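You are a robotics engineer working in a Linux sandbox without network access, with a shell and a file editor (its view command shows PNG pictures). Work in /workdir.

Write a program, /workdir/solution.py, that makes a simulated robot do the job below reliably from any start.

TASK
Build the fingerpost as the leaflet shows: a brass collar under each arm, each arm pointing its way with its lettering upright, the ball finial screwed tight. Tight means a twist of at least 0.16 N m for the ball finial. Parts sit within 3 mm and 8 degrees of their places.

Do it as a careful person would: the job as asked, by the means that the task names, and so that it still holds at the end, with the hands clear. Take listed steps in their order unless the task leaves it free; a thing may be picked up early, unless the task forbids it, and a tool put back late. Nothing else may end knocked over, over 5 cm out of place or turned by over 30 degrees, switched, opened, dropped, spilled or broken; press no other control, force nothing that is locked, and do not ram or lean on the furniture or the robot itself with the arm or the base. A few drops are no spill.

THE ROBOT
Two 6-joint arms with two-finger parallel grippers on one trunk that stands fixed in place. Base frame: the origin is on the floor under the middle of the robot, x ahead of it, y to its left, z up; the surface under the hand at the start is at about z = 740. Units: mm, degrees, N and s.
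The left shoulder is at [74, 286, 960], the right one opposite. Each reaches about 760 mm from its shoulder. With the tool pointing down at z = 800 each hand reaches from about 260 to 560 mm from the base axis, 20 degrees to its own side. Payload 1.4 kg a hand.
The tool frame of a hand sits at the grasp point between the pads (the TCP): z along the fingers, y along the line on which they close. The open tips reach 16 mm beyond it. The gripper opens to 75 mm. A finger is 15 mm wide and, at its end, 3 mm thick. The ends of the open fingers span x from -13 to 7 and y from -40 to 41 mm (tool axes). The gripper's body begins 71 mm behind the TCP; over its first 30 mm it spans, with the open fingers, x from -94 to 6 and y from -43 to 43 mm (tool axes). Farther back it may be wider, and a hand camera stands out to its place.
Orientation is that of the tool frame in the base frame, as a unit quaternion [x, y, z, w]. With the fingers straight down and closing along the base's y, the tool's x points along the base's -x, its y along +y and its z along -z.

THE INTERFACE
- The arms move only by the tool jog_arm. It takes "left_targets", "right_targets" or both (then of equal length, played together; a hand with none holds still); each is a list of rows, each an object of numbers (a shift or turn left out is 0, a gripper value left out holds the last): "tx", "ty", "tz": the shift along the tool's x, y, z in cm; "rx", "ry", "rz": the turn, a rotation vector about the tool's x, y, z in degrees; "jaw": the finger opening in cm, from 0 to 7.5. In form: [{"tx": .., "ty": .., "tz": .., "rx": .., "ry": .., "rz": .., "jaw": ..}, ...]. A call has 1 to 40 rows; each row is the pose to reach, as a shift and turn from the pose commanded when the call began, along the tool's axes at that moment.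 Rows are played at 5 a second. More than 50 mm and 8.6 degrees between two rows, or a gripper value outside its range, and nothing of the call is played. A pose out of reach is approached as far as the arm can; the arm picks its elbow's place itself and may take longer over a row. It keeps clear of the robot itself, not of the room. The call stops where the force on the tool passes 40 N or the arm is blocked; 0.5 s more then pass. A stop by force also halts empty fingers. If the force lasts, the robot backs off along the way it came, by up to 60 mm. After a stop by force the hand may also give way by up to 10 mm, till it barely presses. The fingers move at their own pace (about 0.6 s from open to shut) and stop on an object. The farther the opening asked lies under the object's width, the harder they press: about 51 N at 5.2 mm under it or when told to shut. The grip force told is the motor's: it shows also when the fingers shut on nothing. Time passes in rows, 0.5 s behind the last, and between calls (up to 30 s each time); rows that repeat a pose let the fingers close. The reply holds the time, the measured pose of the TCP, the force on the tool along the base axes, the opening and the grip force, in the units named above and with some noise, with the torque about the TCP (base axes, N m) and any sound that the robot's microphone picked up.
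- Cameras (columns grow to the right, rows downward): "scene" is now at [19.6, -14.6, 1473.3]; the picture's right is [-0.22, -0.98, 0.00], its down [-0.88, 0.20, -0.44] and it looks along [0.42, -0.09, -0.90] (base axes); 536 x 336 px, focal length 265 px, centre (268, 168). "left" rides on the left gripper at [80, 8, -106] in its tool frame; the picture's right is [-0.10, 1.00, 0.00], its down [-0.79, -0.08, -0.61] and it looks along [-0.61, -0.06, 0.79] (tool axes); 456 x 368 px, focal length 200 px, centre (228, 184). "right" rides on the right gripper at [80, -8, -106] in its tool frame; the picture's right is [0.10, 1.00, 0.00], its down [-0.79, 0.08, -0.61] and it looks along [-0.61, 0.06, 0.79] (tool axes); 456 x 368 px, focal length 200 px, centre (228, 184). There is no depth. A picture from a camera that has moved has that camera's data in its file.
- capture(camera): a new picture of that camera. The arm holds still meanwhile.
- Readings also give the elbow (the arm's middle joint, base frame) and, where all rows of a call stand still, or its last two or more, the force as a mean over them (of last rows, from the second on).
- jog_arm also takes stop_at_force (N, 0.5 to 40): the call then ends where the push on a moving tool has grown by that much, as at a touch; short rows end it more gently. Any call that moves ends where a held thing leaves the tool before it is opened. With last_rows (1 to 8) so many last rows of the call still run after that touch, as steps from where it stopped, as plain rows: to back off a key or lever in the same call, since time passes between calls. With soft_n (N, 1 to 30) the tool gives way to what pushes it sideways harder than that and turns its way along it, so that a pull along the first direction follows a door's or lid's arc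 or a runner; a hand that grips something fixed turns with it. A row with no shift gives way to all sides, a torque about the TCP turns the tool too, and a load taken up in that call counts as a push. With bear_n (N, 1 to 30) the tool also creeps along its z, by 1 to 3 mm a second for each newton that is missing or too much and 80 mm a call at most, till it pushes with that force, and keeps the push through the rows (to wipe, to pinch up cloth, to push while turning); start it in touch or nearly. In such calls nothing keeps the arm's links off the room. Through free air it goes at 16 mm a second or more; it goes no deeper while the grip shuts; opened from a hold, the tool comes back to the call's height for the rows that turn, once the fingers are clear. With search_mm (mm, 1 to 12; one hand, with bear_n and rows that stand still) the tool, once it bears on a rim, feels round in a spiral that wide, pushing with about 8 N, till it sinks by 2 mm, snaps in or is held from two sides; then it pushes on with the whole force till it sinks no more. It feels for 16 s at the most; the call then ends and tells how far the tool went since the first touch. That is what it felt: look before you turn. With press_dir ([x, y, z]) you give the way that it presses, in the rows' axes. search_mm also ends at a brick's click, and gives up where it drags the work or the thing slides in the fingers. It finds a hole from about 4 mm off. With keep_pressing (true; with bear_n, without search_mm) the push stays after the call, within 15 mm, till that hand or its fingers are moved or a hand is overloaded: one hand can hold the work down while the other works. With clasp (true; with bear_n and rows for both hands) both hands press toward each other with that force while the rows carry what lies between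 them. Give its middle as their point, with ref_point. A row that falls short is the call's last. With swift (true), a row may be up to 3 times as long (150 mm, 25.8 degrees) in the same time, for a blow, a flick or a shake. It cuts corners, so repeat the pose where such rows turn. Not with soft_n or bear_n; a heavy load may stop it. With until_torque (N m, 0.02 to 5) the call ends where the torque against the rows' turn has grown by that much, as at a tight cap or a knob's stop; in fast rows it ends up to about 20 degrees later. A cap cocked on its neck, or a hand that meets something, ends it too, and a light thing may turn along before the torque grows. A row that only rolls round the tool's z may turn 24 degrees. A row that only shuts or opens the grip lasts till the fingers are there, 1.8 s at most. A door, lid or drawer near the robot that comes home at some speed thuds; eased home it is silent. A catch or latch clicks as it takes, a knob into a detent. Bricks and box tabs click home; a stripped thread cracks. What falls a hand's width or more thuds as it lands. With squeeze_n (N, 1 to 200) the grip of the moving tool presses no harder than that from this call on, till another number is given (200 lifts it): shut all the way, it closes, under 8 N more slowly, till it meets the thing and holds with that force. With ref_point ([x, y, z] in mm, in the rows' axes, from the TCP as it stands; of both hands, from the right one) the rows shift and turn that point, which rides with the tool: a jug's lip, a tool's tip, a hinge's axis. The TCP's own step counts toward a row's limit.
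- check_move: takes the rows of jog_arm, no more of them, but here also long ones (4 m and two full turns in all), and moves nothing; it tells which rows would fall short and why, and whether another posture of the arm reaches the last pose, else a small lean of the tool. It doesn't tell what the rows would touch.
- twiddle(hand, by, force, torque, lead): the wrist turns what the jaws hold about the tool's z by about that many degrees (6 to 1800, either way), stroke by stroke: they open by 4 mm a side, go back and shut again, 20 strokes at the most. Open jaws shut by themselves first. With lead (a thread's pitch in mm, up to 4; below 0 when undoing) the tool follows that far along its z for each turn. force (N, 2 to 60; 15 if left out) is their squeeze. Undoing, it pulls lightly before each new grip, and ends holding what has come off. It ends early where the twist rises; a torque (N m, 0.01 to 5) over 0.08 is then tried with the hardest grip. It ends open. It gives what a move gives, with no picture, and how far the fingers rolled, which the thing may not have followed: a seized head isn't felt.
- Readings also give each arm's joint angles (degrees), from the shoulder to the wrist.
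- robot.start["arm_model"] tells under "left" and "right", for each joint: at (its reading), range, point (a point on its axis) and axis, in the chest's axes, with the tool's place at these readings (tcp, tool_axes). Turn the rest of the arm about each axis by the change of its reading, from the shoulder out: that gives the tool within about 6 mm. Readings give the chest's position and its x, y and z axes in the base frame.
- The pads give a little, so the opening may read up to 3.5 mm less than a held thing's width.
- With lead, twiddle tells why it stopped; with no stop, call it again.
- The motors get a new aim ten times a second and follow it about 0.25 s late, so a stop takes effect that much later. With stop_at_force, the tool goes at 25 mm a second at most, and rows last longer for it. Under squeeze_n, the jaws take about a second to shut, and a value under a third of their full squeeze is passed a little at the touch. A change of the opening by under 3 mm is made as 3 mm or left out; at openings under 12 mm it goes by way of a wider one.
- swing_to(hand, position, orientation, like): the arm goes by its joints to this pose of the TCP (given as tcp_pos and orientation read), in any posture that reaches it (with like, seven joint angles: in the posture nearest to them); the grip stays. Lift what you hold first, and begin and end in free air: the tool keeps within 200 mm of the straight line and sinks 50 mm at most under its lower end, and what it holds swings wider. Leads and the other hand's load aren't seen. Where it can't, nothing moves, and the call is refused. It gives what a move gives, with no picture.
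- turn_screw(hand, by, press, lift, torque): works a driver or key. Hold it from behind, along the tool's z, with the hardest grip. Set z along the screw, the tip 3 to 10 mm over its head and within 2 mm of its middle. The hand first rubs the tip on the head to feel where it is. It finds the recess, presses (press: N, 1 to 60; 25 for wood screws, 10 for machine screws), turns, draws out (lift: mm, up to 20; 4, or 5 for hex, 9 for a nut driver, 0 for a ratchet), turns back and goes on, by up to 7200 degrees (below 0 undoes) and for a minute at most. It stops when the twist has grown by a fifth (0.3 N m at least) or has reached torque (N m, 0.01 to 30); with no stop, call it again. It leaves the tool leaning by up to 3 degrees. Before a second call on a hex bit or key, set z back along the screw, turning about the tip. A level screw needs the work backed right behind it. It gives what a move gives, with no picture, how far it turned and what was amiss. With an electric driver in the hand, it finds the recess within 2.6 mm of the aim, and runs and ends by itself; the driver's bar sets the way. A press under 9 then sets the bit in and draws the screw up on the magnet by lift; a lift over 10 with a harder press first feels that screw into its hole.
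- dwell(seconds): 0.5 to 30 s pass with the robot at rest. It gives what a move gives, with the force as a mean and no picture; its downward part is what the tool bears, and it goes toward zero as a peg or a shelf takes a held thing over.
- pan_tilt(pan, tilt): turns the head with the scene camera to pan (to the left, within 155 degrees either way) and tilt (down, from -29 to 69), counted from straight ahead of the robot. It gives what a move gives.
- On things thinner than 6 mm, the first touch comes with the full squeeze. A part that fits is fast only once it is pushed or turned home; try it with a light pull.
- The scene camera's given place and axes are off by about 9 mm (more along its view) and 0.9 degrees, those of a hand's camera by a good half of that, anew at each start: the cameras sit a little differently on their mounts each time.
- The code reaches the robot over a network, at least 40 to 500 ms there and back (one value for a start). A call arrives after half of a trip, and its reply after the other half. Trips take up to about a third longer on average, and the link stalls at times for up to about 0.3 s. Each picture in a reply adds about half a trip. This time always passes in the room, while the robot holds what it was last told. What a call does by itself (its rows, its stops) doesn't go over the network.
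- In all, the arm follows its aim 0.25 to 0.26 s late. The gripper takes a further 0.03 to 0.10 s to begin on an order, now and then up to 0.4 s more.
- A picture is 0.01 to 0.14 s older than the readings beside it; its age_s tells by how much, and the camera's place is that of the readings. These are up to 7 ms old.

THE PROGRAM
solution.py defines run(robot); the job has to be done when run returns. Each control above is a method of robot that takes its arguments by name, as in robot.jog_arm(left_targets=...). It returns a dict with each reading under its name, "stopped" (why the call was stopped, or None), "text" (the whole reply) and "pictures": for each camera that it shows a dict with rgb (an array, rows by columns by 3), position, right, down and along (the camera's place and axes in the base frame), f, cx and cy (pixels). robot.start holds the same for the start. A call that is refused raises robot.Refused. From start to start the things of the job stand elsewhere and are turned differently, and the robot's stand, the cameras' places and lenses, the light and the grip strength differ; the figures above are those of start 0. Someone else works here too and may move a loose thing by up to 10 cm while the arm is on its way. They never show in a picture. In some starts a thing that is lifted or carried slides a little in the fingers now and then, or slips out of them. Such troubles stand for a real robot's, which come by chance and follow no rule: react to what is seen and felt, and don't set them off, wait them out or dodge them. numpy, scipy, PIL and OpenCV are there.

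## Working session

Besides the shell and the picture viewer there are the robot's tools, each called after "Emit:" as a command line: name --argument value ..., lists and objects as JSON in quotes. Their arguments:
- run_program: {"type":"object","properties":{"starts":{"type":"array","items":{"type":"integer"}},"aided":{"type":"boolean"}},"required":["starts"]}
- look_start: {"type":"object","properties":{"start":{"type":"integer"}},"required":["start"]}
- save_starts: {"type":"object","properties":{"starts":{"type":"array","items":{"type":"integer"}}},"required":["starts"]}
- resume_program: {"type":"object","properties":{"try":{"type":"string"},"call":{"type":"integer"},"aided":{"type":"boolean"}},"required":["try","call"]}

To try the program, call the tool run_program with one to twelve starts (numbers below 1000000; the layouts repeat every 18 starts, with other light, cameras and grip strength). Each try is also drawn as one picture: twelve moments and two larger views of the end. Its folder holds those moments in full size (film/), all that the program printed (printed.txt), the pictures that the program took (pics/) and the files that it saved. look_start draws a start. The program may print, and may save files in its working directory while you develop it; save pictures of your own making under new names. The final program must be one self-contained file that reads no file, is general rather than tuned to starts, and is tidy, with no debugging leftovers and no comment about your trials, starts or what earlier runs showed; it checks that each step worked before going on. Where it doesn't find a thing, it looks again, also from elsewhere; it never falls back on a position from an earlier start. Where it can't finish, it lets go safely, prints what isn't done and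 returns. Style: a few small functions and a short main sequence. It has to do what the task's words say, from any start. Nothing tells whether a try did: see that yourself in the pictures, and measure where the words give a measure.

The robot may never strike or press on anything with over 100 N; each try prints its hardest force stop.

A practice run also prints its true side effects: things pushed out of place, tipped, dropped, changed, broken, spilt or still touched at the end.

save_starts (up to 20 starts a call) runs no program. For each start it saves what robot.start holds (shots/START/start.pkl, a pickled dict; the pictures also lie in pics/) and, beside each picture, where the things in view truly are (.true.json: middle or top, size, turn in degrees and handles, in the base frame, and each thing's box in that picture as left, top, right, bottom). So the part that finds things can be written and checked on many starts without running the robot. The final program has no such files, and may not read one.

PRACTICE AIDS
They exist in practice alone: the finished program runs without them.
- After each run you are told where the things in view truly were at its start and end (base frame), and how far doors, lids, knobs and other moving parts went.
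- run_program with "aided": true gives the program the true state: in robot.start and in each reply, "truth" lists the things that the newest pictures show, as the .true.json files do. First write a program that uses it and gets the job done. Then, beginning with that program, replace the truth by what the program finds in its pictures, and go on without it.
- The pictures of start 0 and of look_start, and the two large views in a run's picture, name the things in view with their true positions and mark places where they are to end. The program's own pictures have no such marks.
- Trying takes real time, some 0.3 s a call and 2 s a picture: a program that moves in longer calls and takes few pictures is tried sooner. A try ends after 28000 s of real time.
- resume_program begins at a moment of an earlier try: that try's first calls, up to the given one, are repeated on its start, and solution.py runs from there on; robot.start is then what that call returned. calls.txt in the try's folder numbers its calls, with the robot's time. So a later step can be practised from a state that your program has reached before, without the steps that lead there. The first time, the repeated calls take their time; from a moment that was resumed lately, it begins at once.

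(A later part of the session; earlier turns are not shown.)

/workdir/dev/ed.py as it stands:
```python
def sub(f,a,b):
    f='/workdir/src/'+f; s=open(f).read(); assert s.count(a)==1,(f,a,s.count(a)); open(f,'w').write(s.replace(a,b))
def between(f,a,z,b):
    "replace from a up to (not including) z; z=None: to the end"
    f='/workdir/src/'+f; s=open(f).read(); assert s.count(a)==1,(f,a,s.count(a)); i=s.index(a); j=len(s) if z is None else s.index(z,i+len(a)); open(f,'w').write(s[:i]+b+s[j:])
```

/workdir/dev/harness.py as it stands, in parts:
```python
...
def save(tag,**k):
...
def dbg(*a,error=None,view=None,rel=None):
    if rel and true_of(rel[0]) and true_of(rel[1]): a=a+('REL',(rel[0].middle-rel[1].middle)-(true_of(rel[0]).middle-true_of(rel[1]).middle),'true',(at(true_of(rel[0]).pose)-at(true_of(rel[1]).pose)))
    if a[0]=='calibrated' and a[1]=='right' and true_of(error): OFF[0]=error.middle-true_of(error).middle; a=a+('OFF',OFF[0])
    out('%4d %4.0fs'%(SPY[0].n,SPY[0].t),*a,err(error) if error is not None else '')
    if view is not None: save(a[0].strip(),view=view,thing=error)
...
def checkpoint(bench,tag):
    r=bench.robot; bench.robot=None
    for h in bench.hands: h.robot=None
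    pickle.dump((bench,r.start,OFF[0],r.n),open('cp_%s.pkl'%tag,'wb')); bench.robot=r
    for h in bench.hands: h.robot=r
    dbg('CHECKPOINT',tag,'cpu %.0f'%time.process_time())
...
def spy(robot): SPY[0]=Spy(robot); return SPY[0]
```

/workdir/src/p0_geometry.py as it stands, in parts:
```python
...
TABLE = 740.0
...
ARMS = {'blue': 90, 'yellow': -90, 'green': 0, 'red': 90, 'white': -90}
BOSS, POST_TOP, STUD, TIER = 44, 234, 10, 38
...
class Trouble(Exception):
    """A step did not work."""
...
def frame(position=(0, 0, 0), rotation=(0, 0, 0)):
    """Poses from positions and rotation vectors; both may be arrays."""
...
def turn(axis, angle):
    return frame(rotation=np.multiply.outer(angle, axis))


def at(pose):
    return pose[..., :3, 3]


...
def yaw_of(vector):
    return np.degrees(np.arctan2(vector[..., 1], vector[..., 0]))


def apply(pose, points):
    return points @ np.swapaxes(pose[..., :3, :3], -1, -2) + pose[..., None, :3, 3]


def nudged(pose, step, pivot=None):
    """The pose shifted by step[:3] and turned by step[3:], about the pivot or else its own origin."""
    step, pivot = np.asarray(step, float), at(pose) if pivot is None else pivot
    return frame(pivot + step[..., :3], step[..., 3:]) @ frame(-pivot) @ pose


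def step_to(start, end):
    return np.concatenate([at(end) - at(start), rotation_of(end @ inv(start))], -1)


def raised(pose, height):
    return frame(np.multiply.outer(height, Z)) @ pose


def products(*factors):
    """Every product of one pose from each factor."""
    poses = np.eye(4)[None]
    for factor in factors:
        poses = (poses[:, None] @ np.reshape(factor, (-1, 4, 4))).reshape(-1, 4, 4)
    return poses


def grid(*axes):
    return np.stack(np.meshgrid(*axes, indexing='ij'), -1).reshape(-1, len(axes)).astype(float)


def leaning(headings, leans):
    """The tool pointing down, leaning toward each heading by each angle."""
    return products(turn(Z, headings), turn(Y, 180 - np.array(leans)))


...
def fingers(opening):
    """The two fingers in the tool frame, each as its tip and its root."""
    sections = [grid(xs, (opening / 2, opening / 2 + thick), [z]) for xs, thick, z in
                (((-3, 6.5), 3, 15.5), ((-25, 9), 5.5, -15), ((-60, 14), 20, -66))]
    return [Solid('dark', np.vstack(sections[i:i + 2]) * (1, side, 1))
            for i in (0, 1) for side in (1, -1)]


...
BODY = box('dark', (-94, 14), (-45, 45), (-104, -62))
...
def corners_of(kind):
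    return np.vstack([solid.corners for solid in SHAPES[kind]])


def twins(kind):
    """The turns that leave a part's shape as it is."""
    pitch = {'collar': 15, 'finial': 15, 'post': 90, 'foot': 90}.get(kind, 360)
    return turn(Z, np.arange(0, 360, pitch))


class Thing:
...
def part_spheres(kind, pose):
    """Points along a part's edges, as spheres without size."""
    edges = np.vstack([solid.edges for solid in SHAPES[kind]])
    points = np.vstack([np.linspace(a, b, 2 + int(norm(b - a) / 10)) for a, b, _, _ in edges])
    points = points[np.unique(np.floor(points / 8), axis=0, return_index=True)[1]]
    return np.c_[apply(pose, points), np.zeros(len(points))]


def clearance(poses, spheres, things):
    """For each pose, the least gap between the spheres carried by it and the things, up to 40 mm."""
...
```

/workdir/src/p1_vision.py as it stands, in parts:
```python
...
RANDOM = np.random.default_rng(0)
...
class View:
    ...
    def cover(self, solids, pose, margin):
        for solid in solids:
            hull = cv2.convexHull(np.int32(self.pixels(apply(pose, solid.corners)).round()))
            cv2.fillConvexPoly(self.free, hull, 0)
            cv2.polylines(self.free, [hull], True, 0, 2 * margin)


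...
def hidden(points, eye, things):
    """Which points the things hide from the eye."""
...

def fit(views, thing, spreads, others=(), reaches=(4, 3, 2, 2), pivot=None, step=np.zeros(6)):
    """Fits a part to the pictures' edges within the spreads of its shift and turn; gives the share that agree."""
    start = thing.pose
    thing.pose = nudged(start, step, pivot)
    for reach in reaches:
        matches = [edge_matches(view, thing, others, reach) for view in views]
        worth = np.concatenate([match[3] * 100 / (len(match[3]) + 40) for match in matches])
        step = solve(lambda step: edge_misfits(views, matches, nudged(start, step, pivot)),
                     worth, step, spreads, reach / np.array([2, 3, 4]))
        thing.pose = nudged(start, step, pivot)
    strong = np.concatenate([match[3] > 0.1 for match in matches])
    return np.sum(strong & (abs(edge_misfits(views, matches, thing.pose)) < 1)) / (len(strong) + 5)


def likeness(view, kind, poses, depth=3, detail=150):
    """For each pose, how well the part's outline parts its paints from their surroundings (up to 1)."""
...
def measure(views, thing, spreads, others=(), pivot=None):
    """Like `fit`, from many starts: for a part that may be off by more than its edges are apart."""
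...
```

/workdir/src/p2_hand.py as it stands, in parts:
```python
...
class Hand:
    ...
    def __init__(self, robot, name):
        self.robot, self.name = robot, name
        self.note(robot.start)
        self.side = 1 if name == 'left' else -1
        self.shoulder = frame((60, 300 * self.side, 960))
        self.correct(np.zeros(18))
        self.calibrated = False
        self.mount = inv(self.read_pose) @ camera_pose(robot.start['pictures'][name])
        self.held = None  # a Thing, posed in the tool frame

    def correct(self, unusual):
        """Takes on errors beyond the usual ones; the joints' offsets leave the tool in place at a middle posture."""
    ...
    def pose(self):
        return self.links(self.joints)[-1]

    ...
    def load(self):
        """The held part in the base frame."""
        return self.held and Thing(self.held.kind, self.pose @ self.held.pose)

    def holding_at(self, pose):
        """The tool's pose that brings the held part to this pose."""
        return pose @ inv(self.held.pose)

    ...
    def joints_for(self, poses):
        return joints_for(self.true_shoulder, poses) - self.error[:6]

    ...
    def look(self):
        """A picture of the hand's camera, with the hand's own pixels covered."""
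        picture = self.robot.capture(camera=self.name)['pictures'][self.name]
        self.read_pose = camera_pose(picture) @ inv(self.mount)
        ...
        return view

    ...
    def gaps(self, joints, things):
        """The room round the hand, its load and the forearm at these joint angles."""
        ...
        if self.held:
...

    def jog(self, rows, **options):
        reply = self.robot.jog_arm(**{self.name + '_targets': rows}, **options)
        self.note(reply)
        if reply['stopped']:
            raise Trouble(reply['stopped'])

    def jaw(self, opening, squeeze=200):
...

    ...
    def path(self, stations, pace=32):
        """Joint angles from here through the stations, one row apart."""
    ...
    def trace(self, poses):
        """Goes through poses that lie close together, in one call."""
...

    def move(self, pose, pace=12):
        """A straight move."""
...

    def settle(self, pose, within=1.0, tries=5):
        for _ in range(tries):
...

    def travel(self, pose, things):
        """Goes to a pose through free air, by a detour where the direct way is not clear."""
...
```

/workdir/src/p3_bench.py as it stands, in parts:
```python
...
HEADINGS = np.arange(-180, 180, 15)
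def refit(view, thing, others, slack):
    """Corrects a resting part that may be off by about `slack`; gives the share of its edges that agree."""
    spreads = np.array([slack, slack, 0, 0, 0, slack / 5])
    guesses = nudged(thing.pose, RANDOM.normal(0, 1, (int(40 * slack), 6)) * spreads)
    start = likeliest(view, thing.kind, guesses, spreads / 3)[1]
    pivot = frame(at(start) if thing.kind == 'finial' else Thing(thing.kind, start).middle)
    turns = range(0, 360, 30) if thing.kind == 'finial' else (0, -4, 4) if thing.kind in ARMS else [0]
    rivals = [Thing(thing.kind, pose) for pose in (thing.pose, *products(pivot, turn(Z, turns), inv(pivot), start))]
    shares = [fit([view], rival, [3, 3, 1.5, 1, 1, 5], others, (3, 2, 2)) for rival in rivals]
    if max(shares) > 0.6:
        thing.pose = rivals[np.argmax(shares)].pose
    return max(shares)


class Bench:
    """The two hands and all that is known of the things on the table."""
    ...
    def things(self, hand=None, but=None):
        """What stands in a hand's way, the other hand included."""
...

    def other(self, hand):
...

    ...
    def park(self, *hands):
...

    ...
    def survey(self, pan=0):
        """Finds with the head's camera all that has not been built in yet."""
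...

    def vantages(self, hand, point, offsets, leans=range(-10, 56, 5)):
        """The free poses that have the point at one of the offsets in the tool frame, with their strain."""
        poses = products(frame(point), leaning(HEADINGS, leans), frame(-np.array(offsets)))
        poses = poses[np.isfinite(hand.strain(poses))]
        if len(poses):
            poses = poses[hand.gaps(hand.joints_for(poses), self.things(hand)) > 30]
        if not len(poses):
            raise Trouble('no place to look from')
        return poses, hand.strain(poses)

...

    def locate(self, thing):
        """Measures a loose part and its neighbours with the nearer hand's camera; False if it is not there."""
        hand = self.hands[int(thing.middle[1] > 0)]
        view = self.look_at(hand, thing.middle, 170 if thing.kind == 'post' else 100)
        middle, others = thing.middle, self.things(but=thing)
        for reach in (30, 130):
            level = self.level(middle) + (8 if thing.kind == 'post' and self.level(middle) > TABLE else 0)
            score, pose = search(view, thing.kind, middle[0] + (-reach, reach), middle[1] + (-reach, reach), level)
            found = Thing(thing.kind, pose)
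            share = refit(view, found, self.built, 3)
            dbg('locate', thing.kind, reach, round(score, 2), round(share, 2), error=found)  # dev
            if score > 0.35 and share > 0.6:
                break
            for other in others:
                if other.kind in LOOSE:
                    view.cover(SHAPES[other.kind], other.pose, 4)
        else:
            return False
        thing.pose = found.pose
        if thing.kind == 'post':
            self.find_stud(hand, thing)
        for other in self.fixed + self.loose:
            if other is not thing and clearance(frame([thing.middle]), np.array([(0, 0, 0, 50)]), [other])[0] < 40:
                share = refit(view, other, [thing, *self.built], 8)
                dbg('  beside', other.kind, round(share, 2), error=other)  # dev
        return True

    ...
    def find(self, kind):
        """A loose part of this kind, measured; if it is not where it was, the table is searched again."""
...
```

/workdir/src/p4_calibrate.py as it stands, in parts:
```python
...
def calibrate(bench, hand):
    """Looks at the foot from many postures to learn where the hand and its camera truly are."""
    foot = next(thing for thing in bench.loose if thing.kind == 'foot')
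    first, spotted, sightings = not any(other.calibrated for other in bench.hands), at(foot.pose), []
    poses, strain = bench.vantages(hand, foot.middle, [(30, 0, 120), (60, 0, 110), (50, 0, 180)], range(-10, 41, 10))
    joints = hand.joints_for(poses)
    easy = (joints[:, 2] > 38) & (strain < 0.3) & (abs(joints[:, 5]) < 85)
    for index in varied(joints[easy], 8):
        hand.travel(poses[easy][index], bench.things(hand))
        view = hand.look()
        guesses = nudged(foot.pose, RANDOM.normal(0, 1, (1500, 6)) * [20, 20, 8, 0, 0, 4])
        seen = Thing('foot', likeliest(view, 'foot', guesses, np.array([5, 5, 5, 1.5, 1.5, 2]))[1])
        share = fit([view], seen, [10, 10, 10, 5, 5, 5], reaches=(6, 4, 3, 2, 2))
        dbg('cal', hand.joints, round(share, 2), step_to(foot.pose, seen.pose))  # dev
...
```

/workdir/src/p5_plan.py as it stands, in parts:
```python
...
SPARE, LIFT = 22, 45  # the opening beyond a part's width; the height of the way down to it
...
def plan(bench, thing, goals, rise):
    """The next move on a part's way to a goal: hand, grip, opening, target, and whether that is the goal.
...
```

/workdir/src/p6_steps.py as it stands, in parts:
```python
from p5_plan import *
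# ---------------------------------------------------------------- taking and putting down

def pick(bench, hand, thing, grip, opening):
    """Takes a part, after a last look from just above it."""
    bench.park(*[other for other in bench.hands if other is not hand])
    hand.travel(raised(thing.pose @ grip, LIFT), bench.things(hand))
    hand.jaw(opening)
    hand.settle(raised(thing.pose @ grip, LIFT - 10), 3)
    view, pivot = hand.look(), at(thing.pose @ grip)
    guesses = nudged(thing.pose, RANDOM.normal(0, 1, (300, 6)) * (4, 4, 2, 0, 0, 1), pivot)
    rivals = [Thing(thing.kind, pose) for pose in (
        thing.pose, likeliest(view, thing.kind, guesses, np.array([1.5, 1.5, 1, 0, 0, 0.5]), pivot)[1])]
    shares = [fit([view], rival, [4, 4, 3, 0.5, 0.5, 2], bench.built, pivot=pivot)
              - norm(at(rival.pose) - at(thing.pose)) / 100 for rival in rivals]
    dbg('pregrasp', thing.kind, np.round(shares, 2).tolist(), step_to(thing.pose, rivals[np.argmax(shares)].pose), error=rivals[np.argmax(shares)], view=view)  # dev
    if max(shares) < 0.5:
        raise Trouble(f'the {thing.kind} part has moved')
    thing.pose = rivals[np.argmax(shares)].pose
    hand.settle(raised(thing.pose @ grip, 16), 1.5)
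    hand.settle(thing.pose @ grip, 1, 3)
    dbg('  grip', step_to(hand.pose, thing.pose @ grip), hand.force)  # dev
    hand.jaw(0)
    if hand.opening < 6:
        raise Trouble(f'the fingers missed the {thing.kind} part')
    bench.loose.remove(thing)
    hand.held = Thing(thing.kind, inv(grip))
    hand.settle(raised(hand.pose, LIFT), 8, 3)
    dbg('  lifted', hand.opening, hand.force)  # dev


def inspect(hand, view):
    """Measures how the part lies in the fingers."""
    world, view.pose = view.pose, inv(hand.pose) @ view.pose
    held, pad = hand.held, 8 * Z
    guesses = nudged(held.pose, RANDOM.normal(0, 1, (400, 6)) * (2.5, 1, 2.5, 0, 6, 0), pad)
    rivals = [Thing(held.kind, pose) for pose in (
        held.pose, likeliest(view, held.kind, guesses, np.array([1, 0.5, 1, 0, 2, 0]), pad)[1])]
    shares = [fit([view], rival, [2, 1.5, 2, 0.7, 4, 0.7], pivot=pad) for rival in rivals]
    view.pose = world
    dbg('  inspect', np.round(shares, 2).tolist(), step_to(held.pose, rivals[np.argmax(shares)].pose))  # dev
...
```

```bash
cd /workdir/dev; python - <<'E'
from ed import *
sub('p1_vision.py',"reaches=(4, 3, 2, 2), pivot=None, step","reaches=(5, 3, 2, 2), pivot=None, step")
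sub('p3_bench.py',"[3, 3, 1.5, 1, 1, 5], others, (3, 2, 2))","[3, 3, 1.5, 1, 1, 5], others)")
between('p3_bench.py',"    def vantages(","    def locate(",'''    def vantages(self, hand, point, turns, offsets, things):
        """The free poses with these turns that have the point at one of the offsets, and their strain."""
        poses = products(frame(point), turns, frame(-np.array(offsets)))
        poses = poses[np.isfinite(hand.strain(poses))]
        if len(poses):
            poses = poses[hand.gaps(hand.joints_for(poses), things) > 28]
        if not len(poses):
            raise Trouble('no place to look from')
        return poses, hand.strain(poses)

    def look_at(self, hand, point, distance=100, lean=10):
        """A picture of the point, with the tool leaning by about that much if that is easy."""
        self.park(self.other(hand))
        offsets = grid((30, 60, 90), [0], (distance, distance + 50))
        poses, strain = self.vantages(hand, point, leaning(HEADINGS, range(-10, 66, 5)), offsets, self.things(hand))
        off = norm(apply(inv(poses), point[None])[:, 0] - offsets[0], axis=1)
        hand.travel(poses[np.argmin(strain + abs(poses[:, 2, 0] + np.sin(np.radians(lean))) + off / 150)],
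                    self.things(hand))
        return hand.look()

''')
sub('p4_calibrate.py',"""    poses, strain = bench.vantages(hand, foot.middle, [(30, 0, 120), (60, 0, 110), (50, 0, 180)], range(-10, 41, 10))
""","""    bench.park(bench.other(hand))
    poses, strain = bench.vantages(hand, foot.middle, leaning(HEADINGS, range(-10, 41, 10)),
                                   [(30, 0, 120), (60, 0, 110), (50, 0, 180)], bench.things(hand))
""")
sub('p2_hand.py',"""        reply = self.robot.jog_arm(**{self.name + '_targets': rows}, **options)
""","""        try:
            reply = self.robot.jog_arm(**{self.name + '_targets': rows}, **options)
        except self.robot.Refused as refusal:
            raise Trouble(refusal) from None
""")
sub('p2_hand.py',"""        self.held = None  # a Thing, posed in the tool frame
""","""        self.held = None  # a Thing, posed in the tool frame
        self.source, self.release = None, 75  # where it was taken from, and the opening that lets it go
""")
open('/workdir/src/p6_steps.py','w').write('''from p5_plan import *
# ---------------------------------------------------------------- taking and putting down

def pick(bench, hand, thing, grip, opening):
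    """Takes a part, after a last look from just above it."""
    bench.park(bench.other(hand))
    hand.travel(raised(thing.pose @ grip, LIFT), bench.things(hand))
    hand.jaw(opening)
    hand.settle(raised(thing.pose @ grip, LIFT - 10), 3)
    seen, view = Thing(thing.kind, thing.pose), hand.look()
    share = measure([view], seen, [3.5, 3.5, 1, 0.5, 0.5, 2], bench.built, at(thing.pose @ grip))
    dbg('pregrasp', thing.kind, round(share, 2), step_to(thing.pose, seen.pose), error=seen, view=view)  # dev
    if share < 0.45:
        raise Trouble(f'the {thing.kind} part has moved')
    thing.pose = seen.pose
    hand.settle(raised(thing.pose @ grip, 16), 1.5)
    hand.settle(thing.pose @ grip, 1, 3)
    dbg('  grip', step_to(hand.pose, thing.pose @ grip), hand.force)  # dev
    hand.jaw(0)
    if hand.opening < 6:
        raise Trouble(f'the fingers missed the {thing.kind} part')
    bench.loose.remove(thing)
    hand.held, hand.source, hand.release = Thing(thing.kind, inv(grip)), thing.pose, opening
    hand.settle(raised(hand.pose, LIFT), 8, 3)
    dbg('  lifted', hand.opening, hand.force)  # dev


def inspect(hand):
    """Measures how the part lies in the fingers."""
    view, seen = hand.look(), Thing(hand.held.kind, hand.held.pose)
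    view.pose = inv(hand.pose) @ view.pose
    share = measure([view], seen, [2, 1, 2, 0.7, 5, 0.7], pivot=8 * Z)
    dbg('  inspect', round(share, 2), step_to(hand.held.pose, seen.pose))  # dev
    if share > 0.4:
        hand.held = seen


def let_go(hand):
    """Opens the fingers and draws them back."""
    hand.held = None
    hand.jaw(hand.release)
    hand.move(hand.pose @ frame(-50 * Z))


def put(bench, hand, target):
    """Sets the held part down on the table."""
    hand.travel(hand.holding_at(raised(target, LIFT)), bench.things(hand))
    if hand.held.kind == 'finial' or target[2, 0] > 0.7:
        inspect(hand)
    hand.settle(hand.holding_at(raised(target, 10)), 2, 3)
    hand.move(hand.holding_at(raised(target, -4)), 4)
    dbg('  put', step_to(hand.load.pose, target), hand.force)  # dev
    bench.loose.append(Thing(hand.held.kind, target))
    let_go(hand)


def take(bench, kind, goals, rise=LIFT):
    """Takes a part with a grip that suits one of the goals; gives the hand and that goal."""
    for _ in range(5):
        thing = bench.find(kind)
        hand, grip, opening, target, is_goal = plan(bench, thing, goals, rise)
        pick(bench, hand, thing, grip, opening)
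        if is_goal:
            return hand, target
        put(bench, hand, target)
    raise Trouble(f'the {kind} part does not come to lie within reach')


# ---------------------------------------------------------------- fitting parts together

HOVER, GUIDED = 22, 50  # how far above its socket a part is measured, and how far down the post it is led


def side_views(bench, hand, point):
    """Two pictures of the point under the held part, about at right angles; the other hand helps."""
    watcher, views = bench.other(hand), []
    turns = products(leaning(HEADINGS, range(35, 86, 10)), turn(Z, (-90, 0, 90)))
    lowered = [Thing(thing.kind, raised(thing.pose, -30)) for thing in (Thing('hand', hand.pose), hand.load)]
    poses, strain = bench.vantages(watcher, point, turns, grid([55], [0], (55, 90, 130, 180)),
                                   bench.things(watcher) + lowered)
    rays = point - at(poses @ watcher.mount)
    ways, slopes = np.radians(yaw_of(rays)), -rays[:, 2] / norm(rays, axis=1)
    around, screens = point + grid((-14, 14), (-14, 14), (-10, 25)), [Thing('hand', hand.pose)]
    costs = (strain + norm(rays, axis=1) / 80 + 10 * (slopes - 0.4) ** 2
             + [4 * hidden(around, point - ray, screens).mean() for ray in rays])
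    if hand.held.kind == 'post':
        pairs = costs + costs[:, None] + 6 * np.cos(ways - ways[:, None]) ** 2
        chosen = np.unravel_index(pairs.argmin(), pairs.shape)
    else:
        chosen = [np.argmin(costs + 6 * np.cos(ways - np.radians(yaw_of(point - at(hand.pose @ hand.mount)))) ** 2)]
    for index in chosen:
        watcher.travel(poses[index], bench.things(watcher))
        views.append(watcher.look())
        views[-1].cover(fingers(hand.opening) + [BODY], hand.pose, 3)
    dbg('  views', *[(round(np.degrees(ways[i])), round(norm(rays[i])), round(float(costs[i]), 1)) for i in chosen], 'own', yaw_of(point - at(hand.pose @ hand.mount)).round())  # dev
    return views if len(views) == 2 else views + [hand.look()]


def align(bench, hand, base, point):
    """Measures the held part against the base, whose socket is at the point; gives the correction."""
    views, part, above = side_views(bench, hand, point), hand.load, frame(point + HOVER * Z)
    save('align', views=views, part=part, base=base, point=point, built=bench.built, tool=hand.pose)  # dev
    others = [thing for thing in bench.built if thing is not base]
    for view in views:
        seen = Thing(base.kind, base.pose)
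        share = measure([view], seen, [3.5, 3.5, 2, 0.7, 0.7, 3], others + [part], point)
        dbg('  base', base.kind, round(share, 2), step_to(frame(point), seen.pose @ inv(base.pose) @ frame(point)))  # dev
        if share < 0.35:
            raise Trouble(f'the {base.kind} part is not where it was')
        view.pose = frame(point - apply(seen.pose @ inv(base.pose), point[None])[0]) @ view.pose
    share = measure(views, part, [4, 4, 3, 2.5, 2.5, 2.5], bench.built, at(above))
    step = step_to(above, part.pose @ inv(hand.load.pose) @ above)
    dbg('  part', part.kind, round(share, 2), step, rel=(part, base))  # dev
    if share < 0.35:
        raise Trouble(f'the {part.kind} part is not seen in the fingers')
    hand.held.pose = inv(hand.pose) @ part.pose
    return step


def wiggle(depth):
    """Steps that press down by the depth while circling and rocking a little."""
    phases = np.linspace(0, 4 * np.pi, 13)[1:]
    east, north = 2 * np.sin(phases / 4) * [np.cos(phases), np.sin(phases)]
    return np.c_[east, north, -np.minimum(2 * phases, depth), 0 * east, 0 * east, 1.5 * north]


def enter(bench, hand, base, socket, rim):
    """Lowers the held part until it has sunk past the pose in which it would rest on the socket's rim."""
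    kind = hand.held.kind
    hand.travel(hand.holding_at(raised(rim, HOVER + 8)), bench.things(hand))
    for attempt in range(7):
        hand.settle(hand.holding_at(raised(rim, HOVER)), 1.5, 3)
        step = align(bench, hand, base, socket)
        if attempt < 2 and max(norm(step[:3]) / 7, norm(step[3:]) / 4) > 1:
            continue
        aim = hand.holding_at(nudged(rim, RANDOM.normal(0, 0.2 * attempt, 6) * (1, 1, 0, 0, 0, 3)))
        for height in (17, 13, 10, 7, 4, 2, 0):
            hand.move(raised(aim, height))
        dbg('  at rim', step_to(rim, hand.load.pose), hand.force)  # dev
        hand.trace(nudged(hand.pose, wiggle(10), socket))
        dbg('  pressed', step_to(rim, hand.load.pose), hand.force)  # dev
        if at(rim)[2] - at(hand.load.pose)[2] > (1.8 if kind == 'finial' else 4):
            return bench.park(bench.other(hand))
        hand.trace(raised(hand.pose, np.array([10, 20, 28])))
    raise Trouble(f'the {kind} part does not go on')


def fit_on(bench, part, base, socket):
    """Takes a part, enters it at the base's socket and leads it toward its seat; gives the hand."""
    rim = raised(part.pose, socket[2] - corners_of(part.kind)[:, 2].min() - at(part.pose)[2])
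    depth = min(at(rim)[2] - at(part.pose)[2], GUIDED)
    hand, goal = take(bench, part.kind, raised(rim, -depth) @ twins(part.kind), depth + HOVER + 8)
    enter(bench, hand, base, socket, raised(goal, depth))
    if part.kind != 'finial':
        hand.move(hand.holding_at(goal), 6)
        dbg('  lowered', step_to(goal, hand.load.pose), hand.force)  # dev
    return hand


def strokes(hand, ball):
    """The tool's poses along the easiest clockwise stroke round the ball."""
    starts = products(frame(ball), leaning(HEADINGS, (30, 35, 40)), frame(-X - 6 * Z))
    arcs = nudged(starts[:, None], np.outer(np.linspace(0, -105, 15), (0, 0, 0, 0, 0, 1)), ball)
    return arcs[np.argmin(hand.strain(arcs).max(1) - starts[:, 2, 0])]


def screw(hand):
    """Turns the entered finial down, stroke by stroke, until its twist rises well over what the job asks."""
    ball, twists = at(hand.load.pose), []
    arc = strokes(hand, ball)
    first = (yaw_of(hand.pose[:3, 2]) - yaw_of(arc[-1, :3, 2]) + 180) % 360 - 180
    hand.trace(nudged(hand.pose, np.outer(np.linspace(0, -max(first, 10), 10), (0, 0, 0, 0, 0, 1)), ball))
    hand.held = None
    for stroke in range(34):
        arc = raised(arc, -105 / 360 * (stroke < 21))
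        hand.jaw(hand.release)
        hand.trace(arc[np.argmin(norm(step_to(hand.pose, arc)[:, 3:], axis=1))::-1])
        hand.settle(arc[0], 1.5, 3)
        hand.jaw(0, 23)
        if hand.opening < 24:
            raise Trouble('the finial is not on the stud')
        hand.trace(arc[1:])
        twists.append(abs(hand.moment[2]))
        dbg('  stroke', stroke, hand.opening, hand.moment.round(2).tolist(), hand.force, step_to(arc[-1], hand.pose))  # dev
        if stroke > 3 and twists[-1] > np.median(twists) + 0.2:
            return let_go(hand)
    raise Trouble('the finial does not get tight')


def sits(bench, part):
    """Tells by a look from the side whether the part is in its place."""
    hand = min(bench.hands, key=lambda hand: norm(at(hand.pose) - at(part.pose)))
    seen, view = Thing(part.kind, part.pose), bench.look_at(hand, at(part.pose), 70, 50)
    share = measure([view], seen, [2.5, 2.5, 3, 0.7, 0.7, 3], bench.built)
    dbg('  seat', part.kind, round(share, 2), round(likeness(view, part.kind, seen.pose[None])[0], 2), step_to(part.pose, seen.pose), error=seen, view=view)  # dev
    return share > 0.4


# ---------------------------------------------------------------- the steps of the leaflet

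def place_foot(bench):
    """Sets the foot where both hands reach the top of the post."""
    foot = next(thing for thing in bench.loose if thing.kind == 'foot')
    ideal = np.array([max(385, bench.room[0][0] + 60), 0, TABLE])
    places = frame(ideal + grid(range(0, 41, 10), range(-80, 81, 10), [0]))
    room = clearance(places, part_spheres('foot', np.eye(4)) + (0, 0, 0, 20), bench.things(but=foot))
    best = places[np.argmax(np.minimum(room, 15) - norm(at(places) - ideal, axis=1) / 3)]
    put(bench, *take(bench, 'foot', best @ twins('foot')))
    foot = bench.find('foot')
    bench.loose.remove(foot)
    bench.built.append(foot)


def add(bench, part, base, socket):
    hand = fit_on(bench, part, base, socket)
    screw(hand) if part.kind == 'finial' else let_go(hand)
    sits(bench, part)
    bench.built.append(part)
''')
E
cd ..; cat > solution.py <<'E'
import sys; sys.path.insert(0,'/workdir/dev')
from harness import *
from p6_steps import *
def run(robot):
    b=Bench(spy(robot)); b.survey()
    for h in b.hands: calibrate(b,h)
    place_foot(b); checkpoint(b,'foot')
    foot=b.built[0]; post=Thing('post',raised(foot.pose,POST_TOP))
    add(b,post,foot,at(foot.pose)+BOSS*Z); checkpoint(b,'post')
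    for i,(c,a) in enumerate(ARMS.items()):
        add(b,Thing('collar',raised(foot.pose,BOSS+TIER*i+6)),post,at(post.pose))
        add(b,Thing(c,raised(foot.pose,BOSS+TIER*i+25)@turn(Z,a)),post,at(post.pose)); checkpoint(b,c)
    add(b,Thing('finial',raised(post.pose,26.5)),b.built[-1],at(post.pose)+STUD*Z)
    b.park()
E
```

```text
(no output)
```

Emit:
run_program --starts '[0,3,5,16]' --aided true

```text
start 0: the program ran to its end; ended at 1206 s after 655 calls; force stops 0; side effects: none; picture: runs/026_start0/film.png
truly, at the start (base frame, mm): iron signpost foot middle [417.0, -120.0, 762.0], turned 105.0 degrees; square post middle [388.0, -340.0, 758.0], turned 90.0 degrees; brass collar middle [491.0, -276.0, 746.0], turned 131.0 degrees; blue sign arm middle [436.0, 268.0, 757.0], turned -94.0 degrees; brass collar middle [298.0, -470.0, 750.0], turned 90.0 degrees; yellow sign arm middle [263.0, 279.0, 757.0], turned -94.0 degrees; brass collar middle [388.0, -410.0, 750.0], turned 90.0 degrees; green sign arm middle [646.0, 355.0, 753.0], turned 60.0 degrees; brass collar middle [388.0, -470.0, 750.0], turned 90.0 degrees; red sign arm middle [321.0, 275.0, 757.0], turned -94.0 degrees; brass collar middle [495.0, -374.0, 750.0], turned -175.0 degrees; white sign arm middle [379.0, 271.0, 757.0], turned -94.0 degrees; ball finial middle [514.0, -483.0, 759.0], turned 48.0 degrees; collar tray middle [388.0, -405.0, 746.0], turned -90.0 degrees; sign arm tray middle [379.0, 270.0, 746.0], turned -94.0 degrees; fingerpost leaflet middle [701.0, -101.0, 873.0], turned -98.0 degrees
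truly, at the end (base frame, mm): iron signpost foot middle [387.0, 0.0, 762.0], turned 89.0 degrees; square post middle [386.0, 0.0, 869.0], turned 85.0 degrees; brass collar middle [386.0, 0.0, 790.0], turned -106.0 degrees; blue sign arm middle [390.0, 59.0, 809.0], turned 87.0 degrees; brass collar middle [386.0, 0.0, 942.0], turned -82.0 degrees; yellow sign arm middle [382.0, -59.0, 847.0], turned -94.0 degrees; brass collar middle [386.0, 0.0, 866.0], turned -151.0 degrees; green sign arm middle [445.0, -5.0, 885.0], turned -5.0 degrees; brass collar middle [386.0, 0.0, 904.0], turned -147.0 degrees; red sign arm middle [391.0, 58.0, 923.0], turned 85.0 degrees; brass collar middle [387.0, 0.0, 828.0], turned -110.0 degrees; white sign arm middle [382.0, -59.0, 960.0], turned -94.0 degrees; ball finial middle [386.0, 0.0, 996.0], turned -15.0 degrees; collar tray middle [387.0, -412.0, 746.0], turned -91.0 degrees; sign arm tray middle [379.0, 270.0, 746.0], turned -94.0 degrees; orange t-shirt middle [547.0, -690.0, 775.0], its own corners (two of the hem, then the upper outer ends) [[466.0, -685.0, 742.0], [542.0, -667.0, 741.0], [563.0, -788.0, 741.0], [486.0, -617.0, 743.0]], the middle of its top edge [639.0, -743.0, 742.0], 17% lying open

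start 3: the program ran to its end; ended at 1359 s after 699 calls; force stops 0; side effects: none; picture: runs/026_start3/film.png
truly, at the start (base frame, mm): iron signpost foot middle [513.0, -17.0, 762.0], turned 157.0 degrees; square post middle [488.0, -290.0, 758.0], turned 90.0 degrees; brass collar middle [631.0, -177.0, 746.0], turned 46.0 degrees; blue sign arm middle [537.0, 346.0, 757.0], turned -89.0 degrees; brass collar middle [398.0, -420.0, 750.0], turned 90.0 degrees; yellow sign arm middle [363.0, 343.0, 757.0], turned -89.0 degrees; brass collar middle [488.0, -360.0, 750.0], turned 90.0 degrees; brass collar middle [488.0, -420.0, 750.0], turned 90.0 degrees; red sign arm middle [421.0, 344.0, 757.0], turned -89.0 degrees; brass collar middle [403.0, -134.0, 746.0], turned 63.0 degrees; white sign arm middle [479.0, 345.0, 757.0], turned -89.0 degrees; ball finial middle [627.0, -440.0, 759.0], turned 85.0 degrees; sign arm tray middle [479.0, 344.0, 746.0], turned -89.0 degrees; collar tray middle [488.0, -355.0, 746.0], turned -90.0 degrees
truly, at the end (base frame, mm): iron signpost foot middle [382.0, 3.0, 762.0], turned 178.0 degrees; square post middle [382.0, 3.0, 869.0], turned 84.0 degrees; brass collar middle [382.0, 3.0, 828.0], turned 81.0 degrees; blue sign arm middle [323.0, 8.0, 809.0], turned 176.0 degrees; brass collar middle [382.0, 3.0, 904.0], turned 164.0 degrees; yellow sign arm middle [441.0, -2.0, 847.0], turned -5.0 degrees; brass collar middle [382.0, 3.0, 866.0], turned 129.0 degrees; green sign arm middle [388.0, 62.0, 885.0], turned 84.0 degrees; brass collar middle [382.0, 3.0, 942.0], turned 123.0 degrees; red sign arm middle [323.0, 9.0, 923.0], turned 174.0 degrees; brass collar middle [382.0, 3.0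, 790.0], turned 103.0 degrees; white sign arm middle [440.0, -3.0, 959.0], turned -6.0 degrees; ball finial middle [382.0, 3.0, 996.0], turned 113.0 degrees; collar tray middle [489.0, -355.0, 746.0], turned -90.0 degrees; sign arm tray middle [480.0, 344.0, 746.0], turned -89.0 degrees; orange t-shirt middle [647.0, -640.0, 775.0], its own corners (two of the hem, then the upper outer ends) [[566.0, -635.0, 742.0], [642.0, -617.0, 741.0], [663.0, -738.0, 741.0], [586.0, -567.0, 743.0]], the middle of its top edge [739.0, -693.0, 742.0], 17% lying open

start 5: the program crashed; ended at 356 s after 231 calls; force stops 0; side effects: fp yellow is still touched; picture: runs/026_start5/film.png
truly, at the start (base frame, mm): iron signpost foot middle [446.0, 21.0, 762.0], turned 11.0 degrees; square post middle [388.0, -240.0, 758.0], turned 90.0 degrees; brass collar middle [321.0, -320.0, 750.0], turned -163.0 degrees; blue sign arm middle [445.0, 369.0, 757.0], turned -90.0 degrees; brass collar middle [298.0, -370.0, 750.0], turned 90.0 degrees; yellow sign arm middle [271.0, 371.0, 757.0], turned -90.0 degrees; brass collar middle [388.0, -310.0, 750.0], turned 90.0 degrees; green sign arm middle [552.0, 235.0, 753.0], turned -151.0 degrees; brass collar middle [388.0, -370.0, 750.0], turned 90.0 degrees; red sign arm middle [329.0, 370.0, 757.0], turned -90.0 degrees; brass collar middle [543.0, -173.0, 746.0], turned -5.0 degrees; white sign arm middle [387.0, 370.0, 757.0], turned -90.0 degrees; ball finial middle [579.0, -346.0, 755.0], turned -10.0 degrees; collar tray middle [388.0, -305.0, 746.0], turned -90.0 degrees; sign arm tray middle [387.0, 369.0, 746.0], turned -90.0 degrees; orange t-shirt middle [547.0, -590.0, 775.0], its own corners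 (two of the hem, then the upper outer ends) [[466.0, -585.0, 742.0], [542.0, -567.0, 741.0], [563.0, -688.0, 741.0], [486.0, -517.0, 743.0]], the middle of its top edge [639.0, -643.0, 742.0], 17% lying open
truly, at the end (base frame, mm): iron signpost foot middle [381.0, 0.0, 762.0], turned 0.0 degrees; square post middle [381.0, 0.0, 869.0], turned 90.0 degrees; brass collar middle [321.0, -320.0, 750.0], turned -163.0 degrees; blue sign arm middle [441.0, 0.0, 809.0], turned 0.0 degrees; brass collar middle [298.0, -370.0, 750.0], turned 90.0 degrees; yellow sign arm middle [318.0, 0.0, 1009.0], turned -179.0 degrees; brass collar middle [381.0, 0.0, 828.0], turned 179.0 degrees; green sign arm middle [552.0, 235.0, 753.0], turned -151.0 degrees; brass collar middle [388.0, -370.0, 750.0], turned 90.0 degrees; red sign arm middle [330.0, 371.0, 757.0], turned -91.0 degrees; brass collar middle [382.0, 0.0, 790.0], turned -63.0 degrees; white sign arm middle [388.0, 370.0, 757.0], turned -91.0 degrees; ball finial middle [579.0, -346.0, 755.0], turned -10.0 degrees; collar tray middle [388.0, -305.0, 746.0], turned -90.0 degrees; fingerpost leaflet middle [744.0, 128.0, 873.0], turned -88.0 degrees
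Traceback (most recent call last):
  File "solution.py", line 12, in run
    add(b,Thing(c,raised(foot.pose,BOSS+TIER*i+25)@turn(Z,a)),post,at(post.pose)); checkpoint(b,c)
    ~~~^^^^^^^^^^^^^^^^^^^^^^^^^^^^^^^^^^^^^^^^^^^^^^^^^^^^^^^^^^^^^^^^^^^^^^^^^^
  File "/workdir/src/p6_steps.py", line 215, in add
    hand = fit_on(bench, part, base, socket)
  File "/workdir/src/p6_steps.py", line 153, in fit_on
    enter(bench, hand, base, socket, raised(goal, depth))
    ~~~~~^^^^^^^^^^^^^^^^^^^^^^^^^^^^^^^^^^^^^^^^^^^^^^^^
  File "/workdir/src/p6_steps.py", line 133, in enter
    step = align(bench, hand, base, socket)
  File "/workdir/src/p6_steps.py", line 109, in align
    raise Trouble(f'the {base.kind} part is not where it was')
p0_geometry.Trouble: the post part is not where it was

start 16: the program crashed; ended at 697 s after 420 calls; force stops 0; side effects: fp red is still touched; picture: runs/026_start16/film.png
truly, at the start (base frame, mm): iron signpost foot middle [462.0, -4.0, 762.0], turned -12.0 degrees; square post middle [452.0, -193.0, 758.0], turned 93.0 degrees; brass collar middle [334.0, -37.0, 746.0], turned 78.0 degrees; blue sign arm middle [490.0, 409.0, 757.0], turned -101.0 degrees; brass collar middle [369.0, -328.0, 750.0], turned 93.0 degrees; yellow sign arm middle [319.0, 443.0, 757.0], turned -101.0 degrees; brass collar middle [456.0, -263.0, 750.0], turned 93.0 degrees; green sign arm middle [562.0, 380.0, 757.0], turned 75.0 degrees; brass collar middle [459.0, -323.0, 750.0], turned 93.0 degrees; red sign arm middle [376.0, 432.0, 757.0], turned -101.0 degrees; brass collar middle [537.0, -105.0, 746.0], turned 95.0 degrees; white sign arm middle [433.0, 420.0, 757.0], turned -101.0 degrees; ball finial middle [594.0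, -341.0, 759.0], turned 44.0 degrees; collar tray middle [456.0, -258.0, 746.0], turned -87.0 degrees; sign arm tray middle [433.0, 419.0, 746.0], turned -101.0 degrees
truly, at the end (base frame, mm): iron signpost foot middle [417.0, 66.0, 762.0], turned 0.0 degrees; square post middle [416.0, 67.0, 869.0], turned 180.0 degrees; blue sign arm middle [475.0, 66.0, 809.0], turned -1.0 degrees; brass collar middle [416.0, 68.0, 904.0], turned -148.0 degrees; yellow sign arm middle [357.0, 67.0, 847.0], turned 180.0 degrees; green sign arm middle [417.0, 8.0, 885.0], turned -90.0 degrees; brass collar middle [459.0, -323.0, 750.0], turned 93.0 degrees; red sign arm middle [377.0, 432.0, 802.0], turned -100.0 degrees; white sign arm middle [459.0, 448.0, 757.0], turned -102.0 degrees; ball finial middle [594.0, -341.0, 759.0], turned 28.0 degrees; sign arm tray middle [435.0, 418.0, 746.0], turned -101.0 degrees; orange t-shirt middle [597.0, -540.0, 775.0], its own corners (two of the hem, then the upper outer ends) [[516.0, -535.0, 742.0], [592.0, -517.0, 741.0], [613.0, -638.0, 741.0], [536.0, -467.0, 743.0]], the middle of its top edge [689.0, -593.0, 742.0], 17% lying open; collar tray middle [455.0, -258.0, 746.0], turned -87.0 degrees
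Traceback (most recent call last):
  File "solution.py", line 12, in run
    add(b,Thing(c,raised(foot.pose,BOSS+TIER*i+25)@turn(Z,a)),post,at(post.pose)); checkpoint(b,c)
    ~~~^^^^^^^^^^^^^^^^^^^^^^^^^^^^^^^^^^^^^^^^^^^^^^^^^^^^^^^^^^^^^^^^^^^^^^^^^^
  File "/workdir/src/p6_steps.py", line 215, in add
    hand = fit_on(bench, part, base, socket)
  File "/workdir/src/p6_steps.py", line 152, in fit_on
    hand, goal = take(bench, part.kind, raised(rim, -depth) @ twins(part.kind), depth + HOVER + 8)
                 ~~~~^^^^^^^^^^^^^^^^^^^^^^^^^^^^^^^^^^^^^^^^^^^^^^^^^^^^^^^^^^^^^^^^^^^^^^^^^^^^^
  File "/workdir/src/p6_steps.py", line 65, in take
    put(bench, hand, target)
    ~~~^^^^^^^^^^^^^^^^^^^^^
  File "/workdir/src/p6_steps.py", line 47, in put
    hand.travel(hand.holding_at(raised(target, LIFT)), bench.things(hand))
    ~~~~~~~~~~~^^^^^^^^^^^^^^^^^^^^^^^^^^^^^^^^^^^^^^^^^^^^^^^^^^^^^^^^^^^
  File "/workdir/src/p2_hand.py", line 154, in travel
    raise Trouble('no free way for the arm')
p0_geometry.Trouble: no free way for the arm
```

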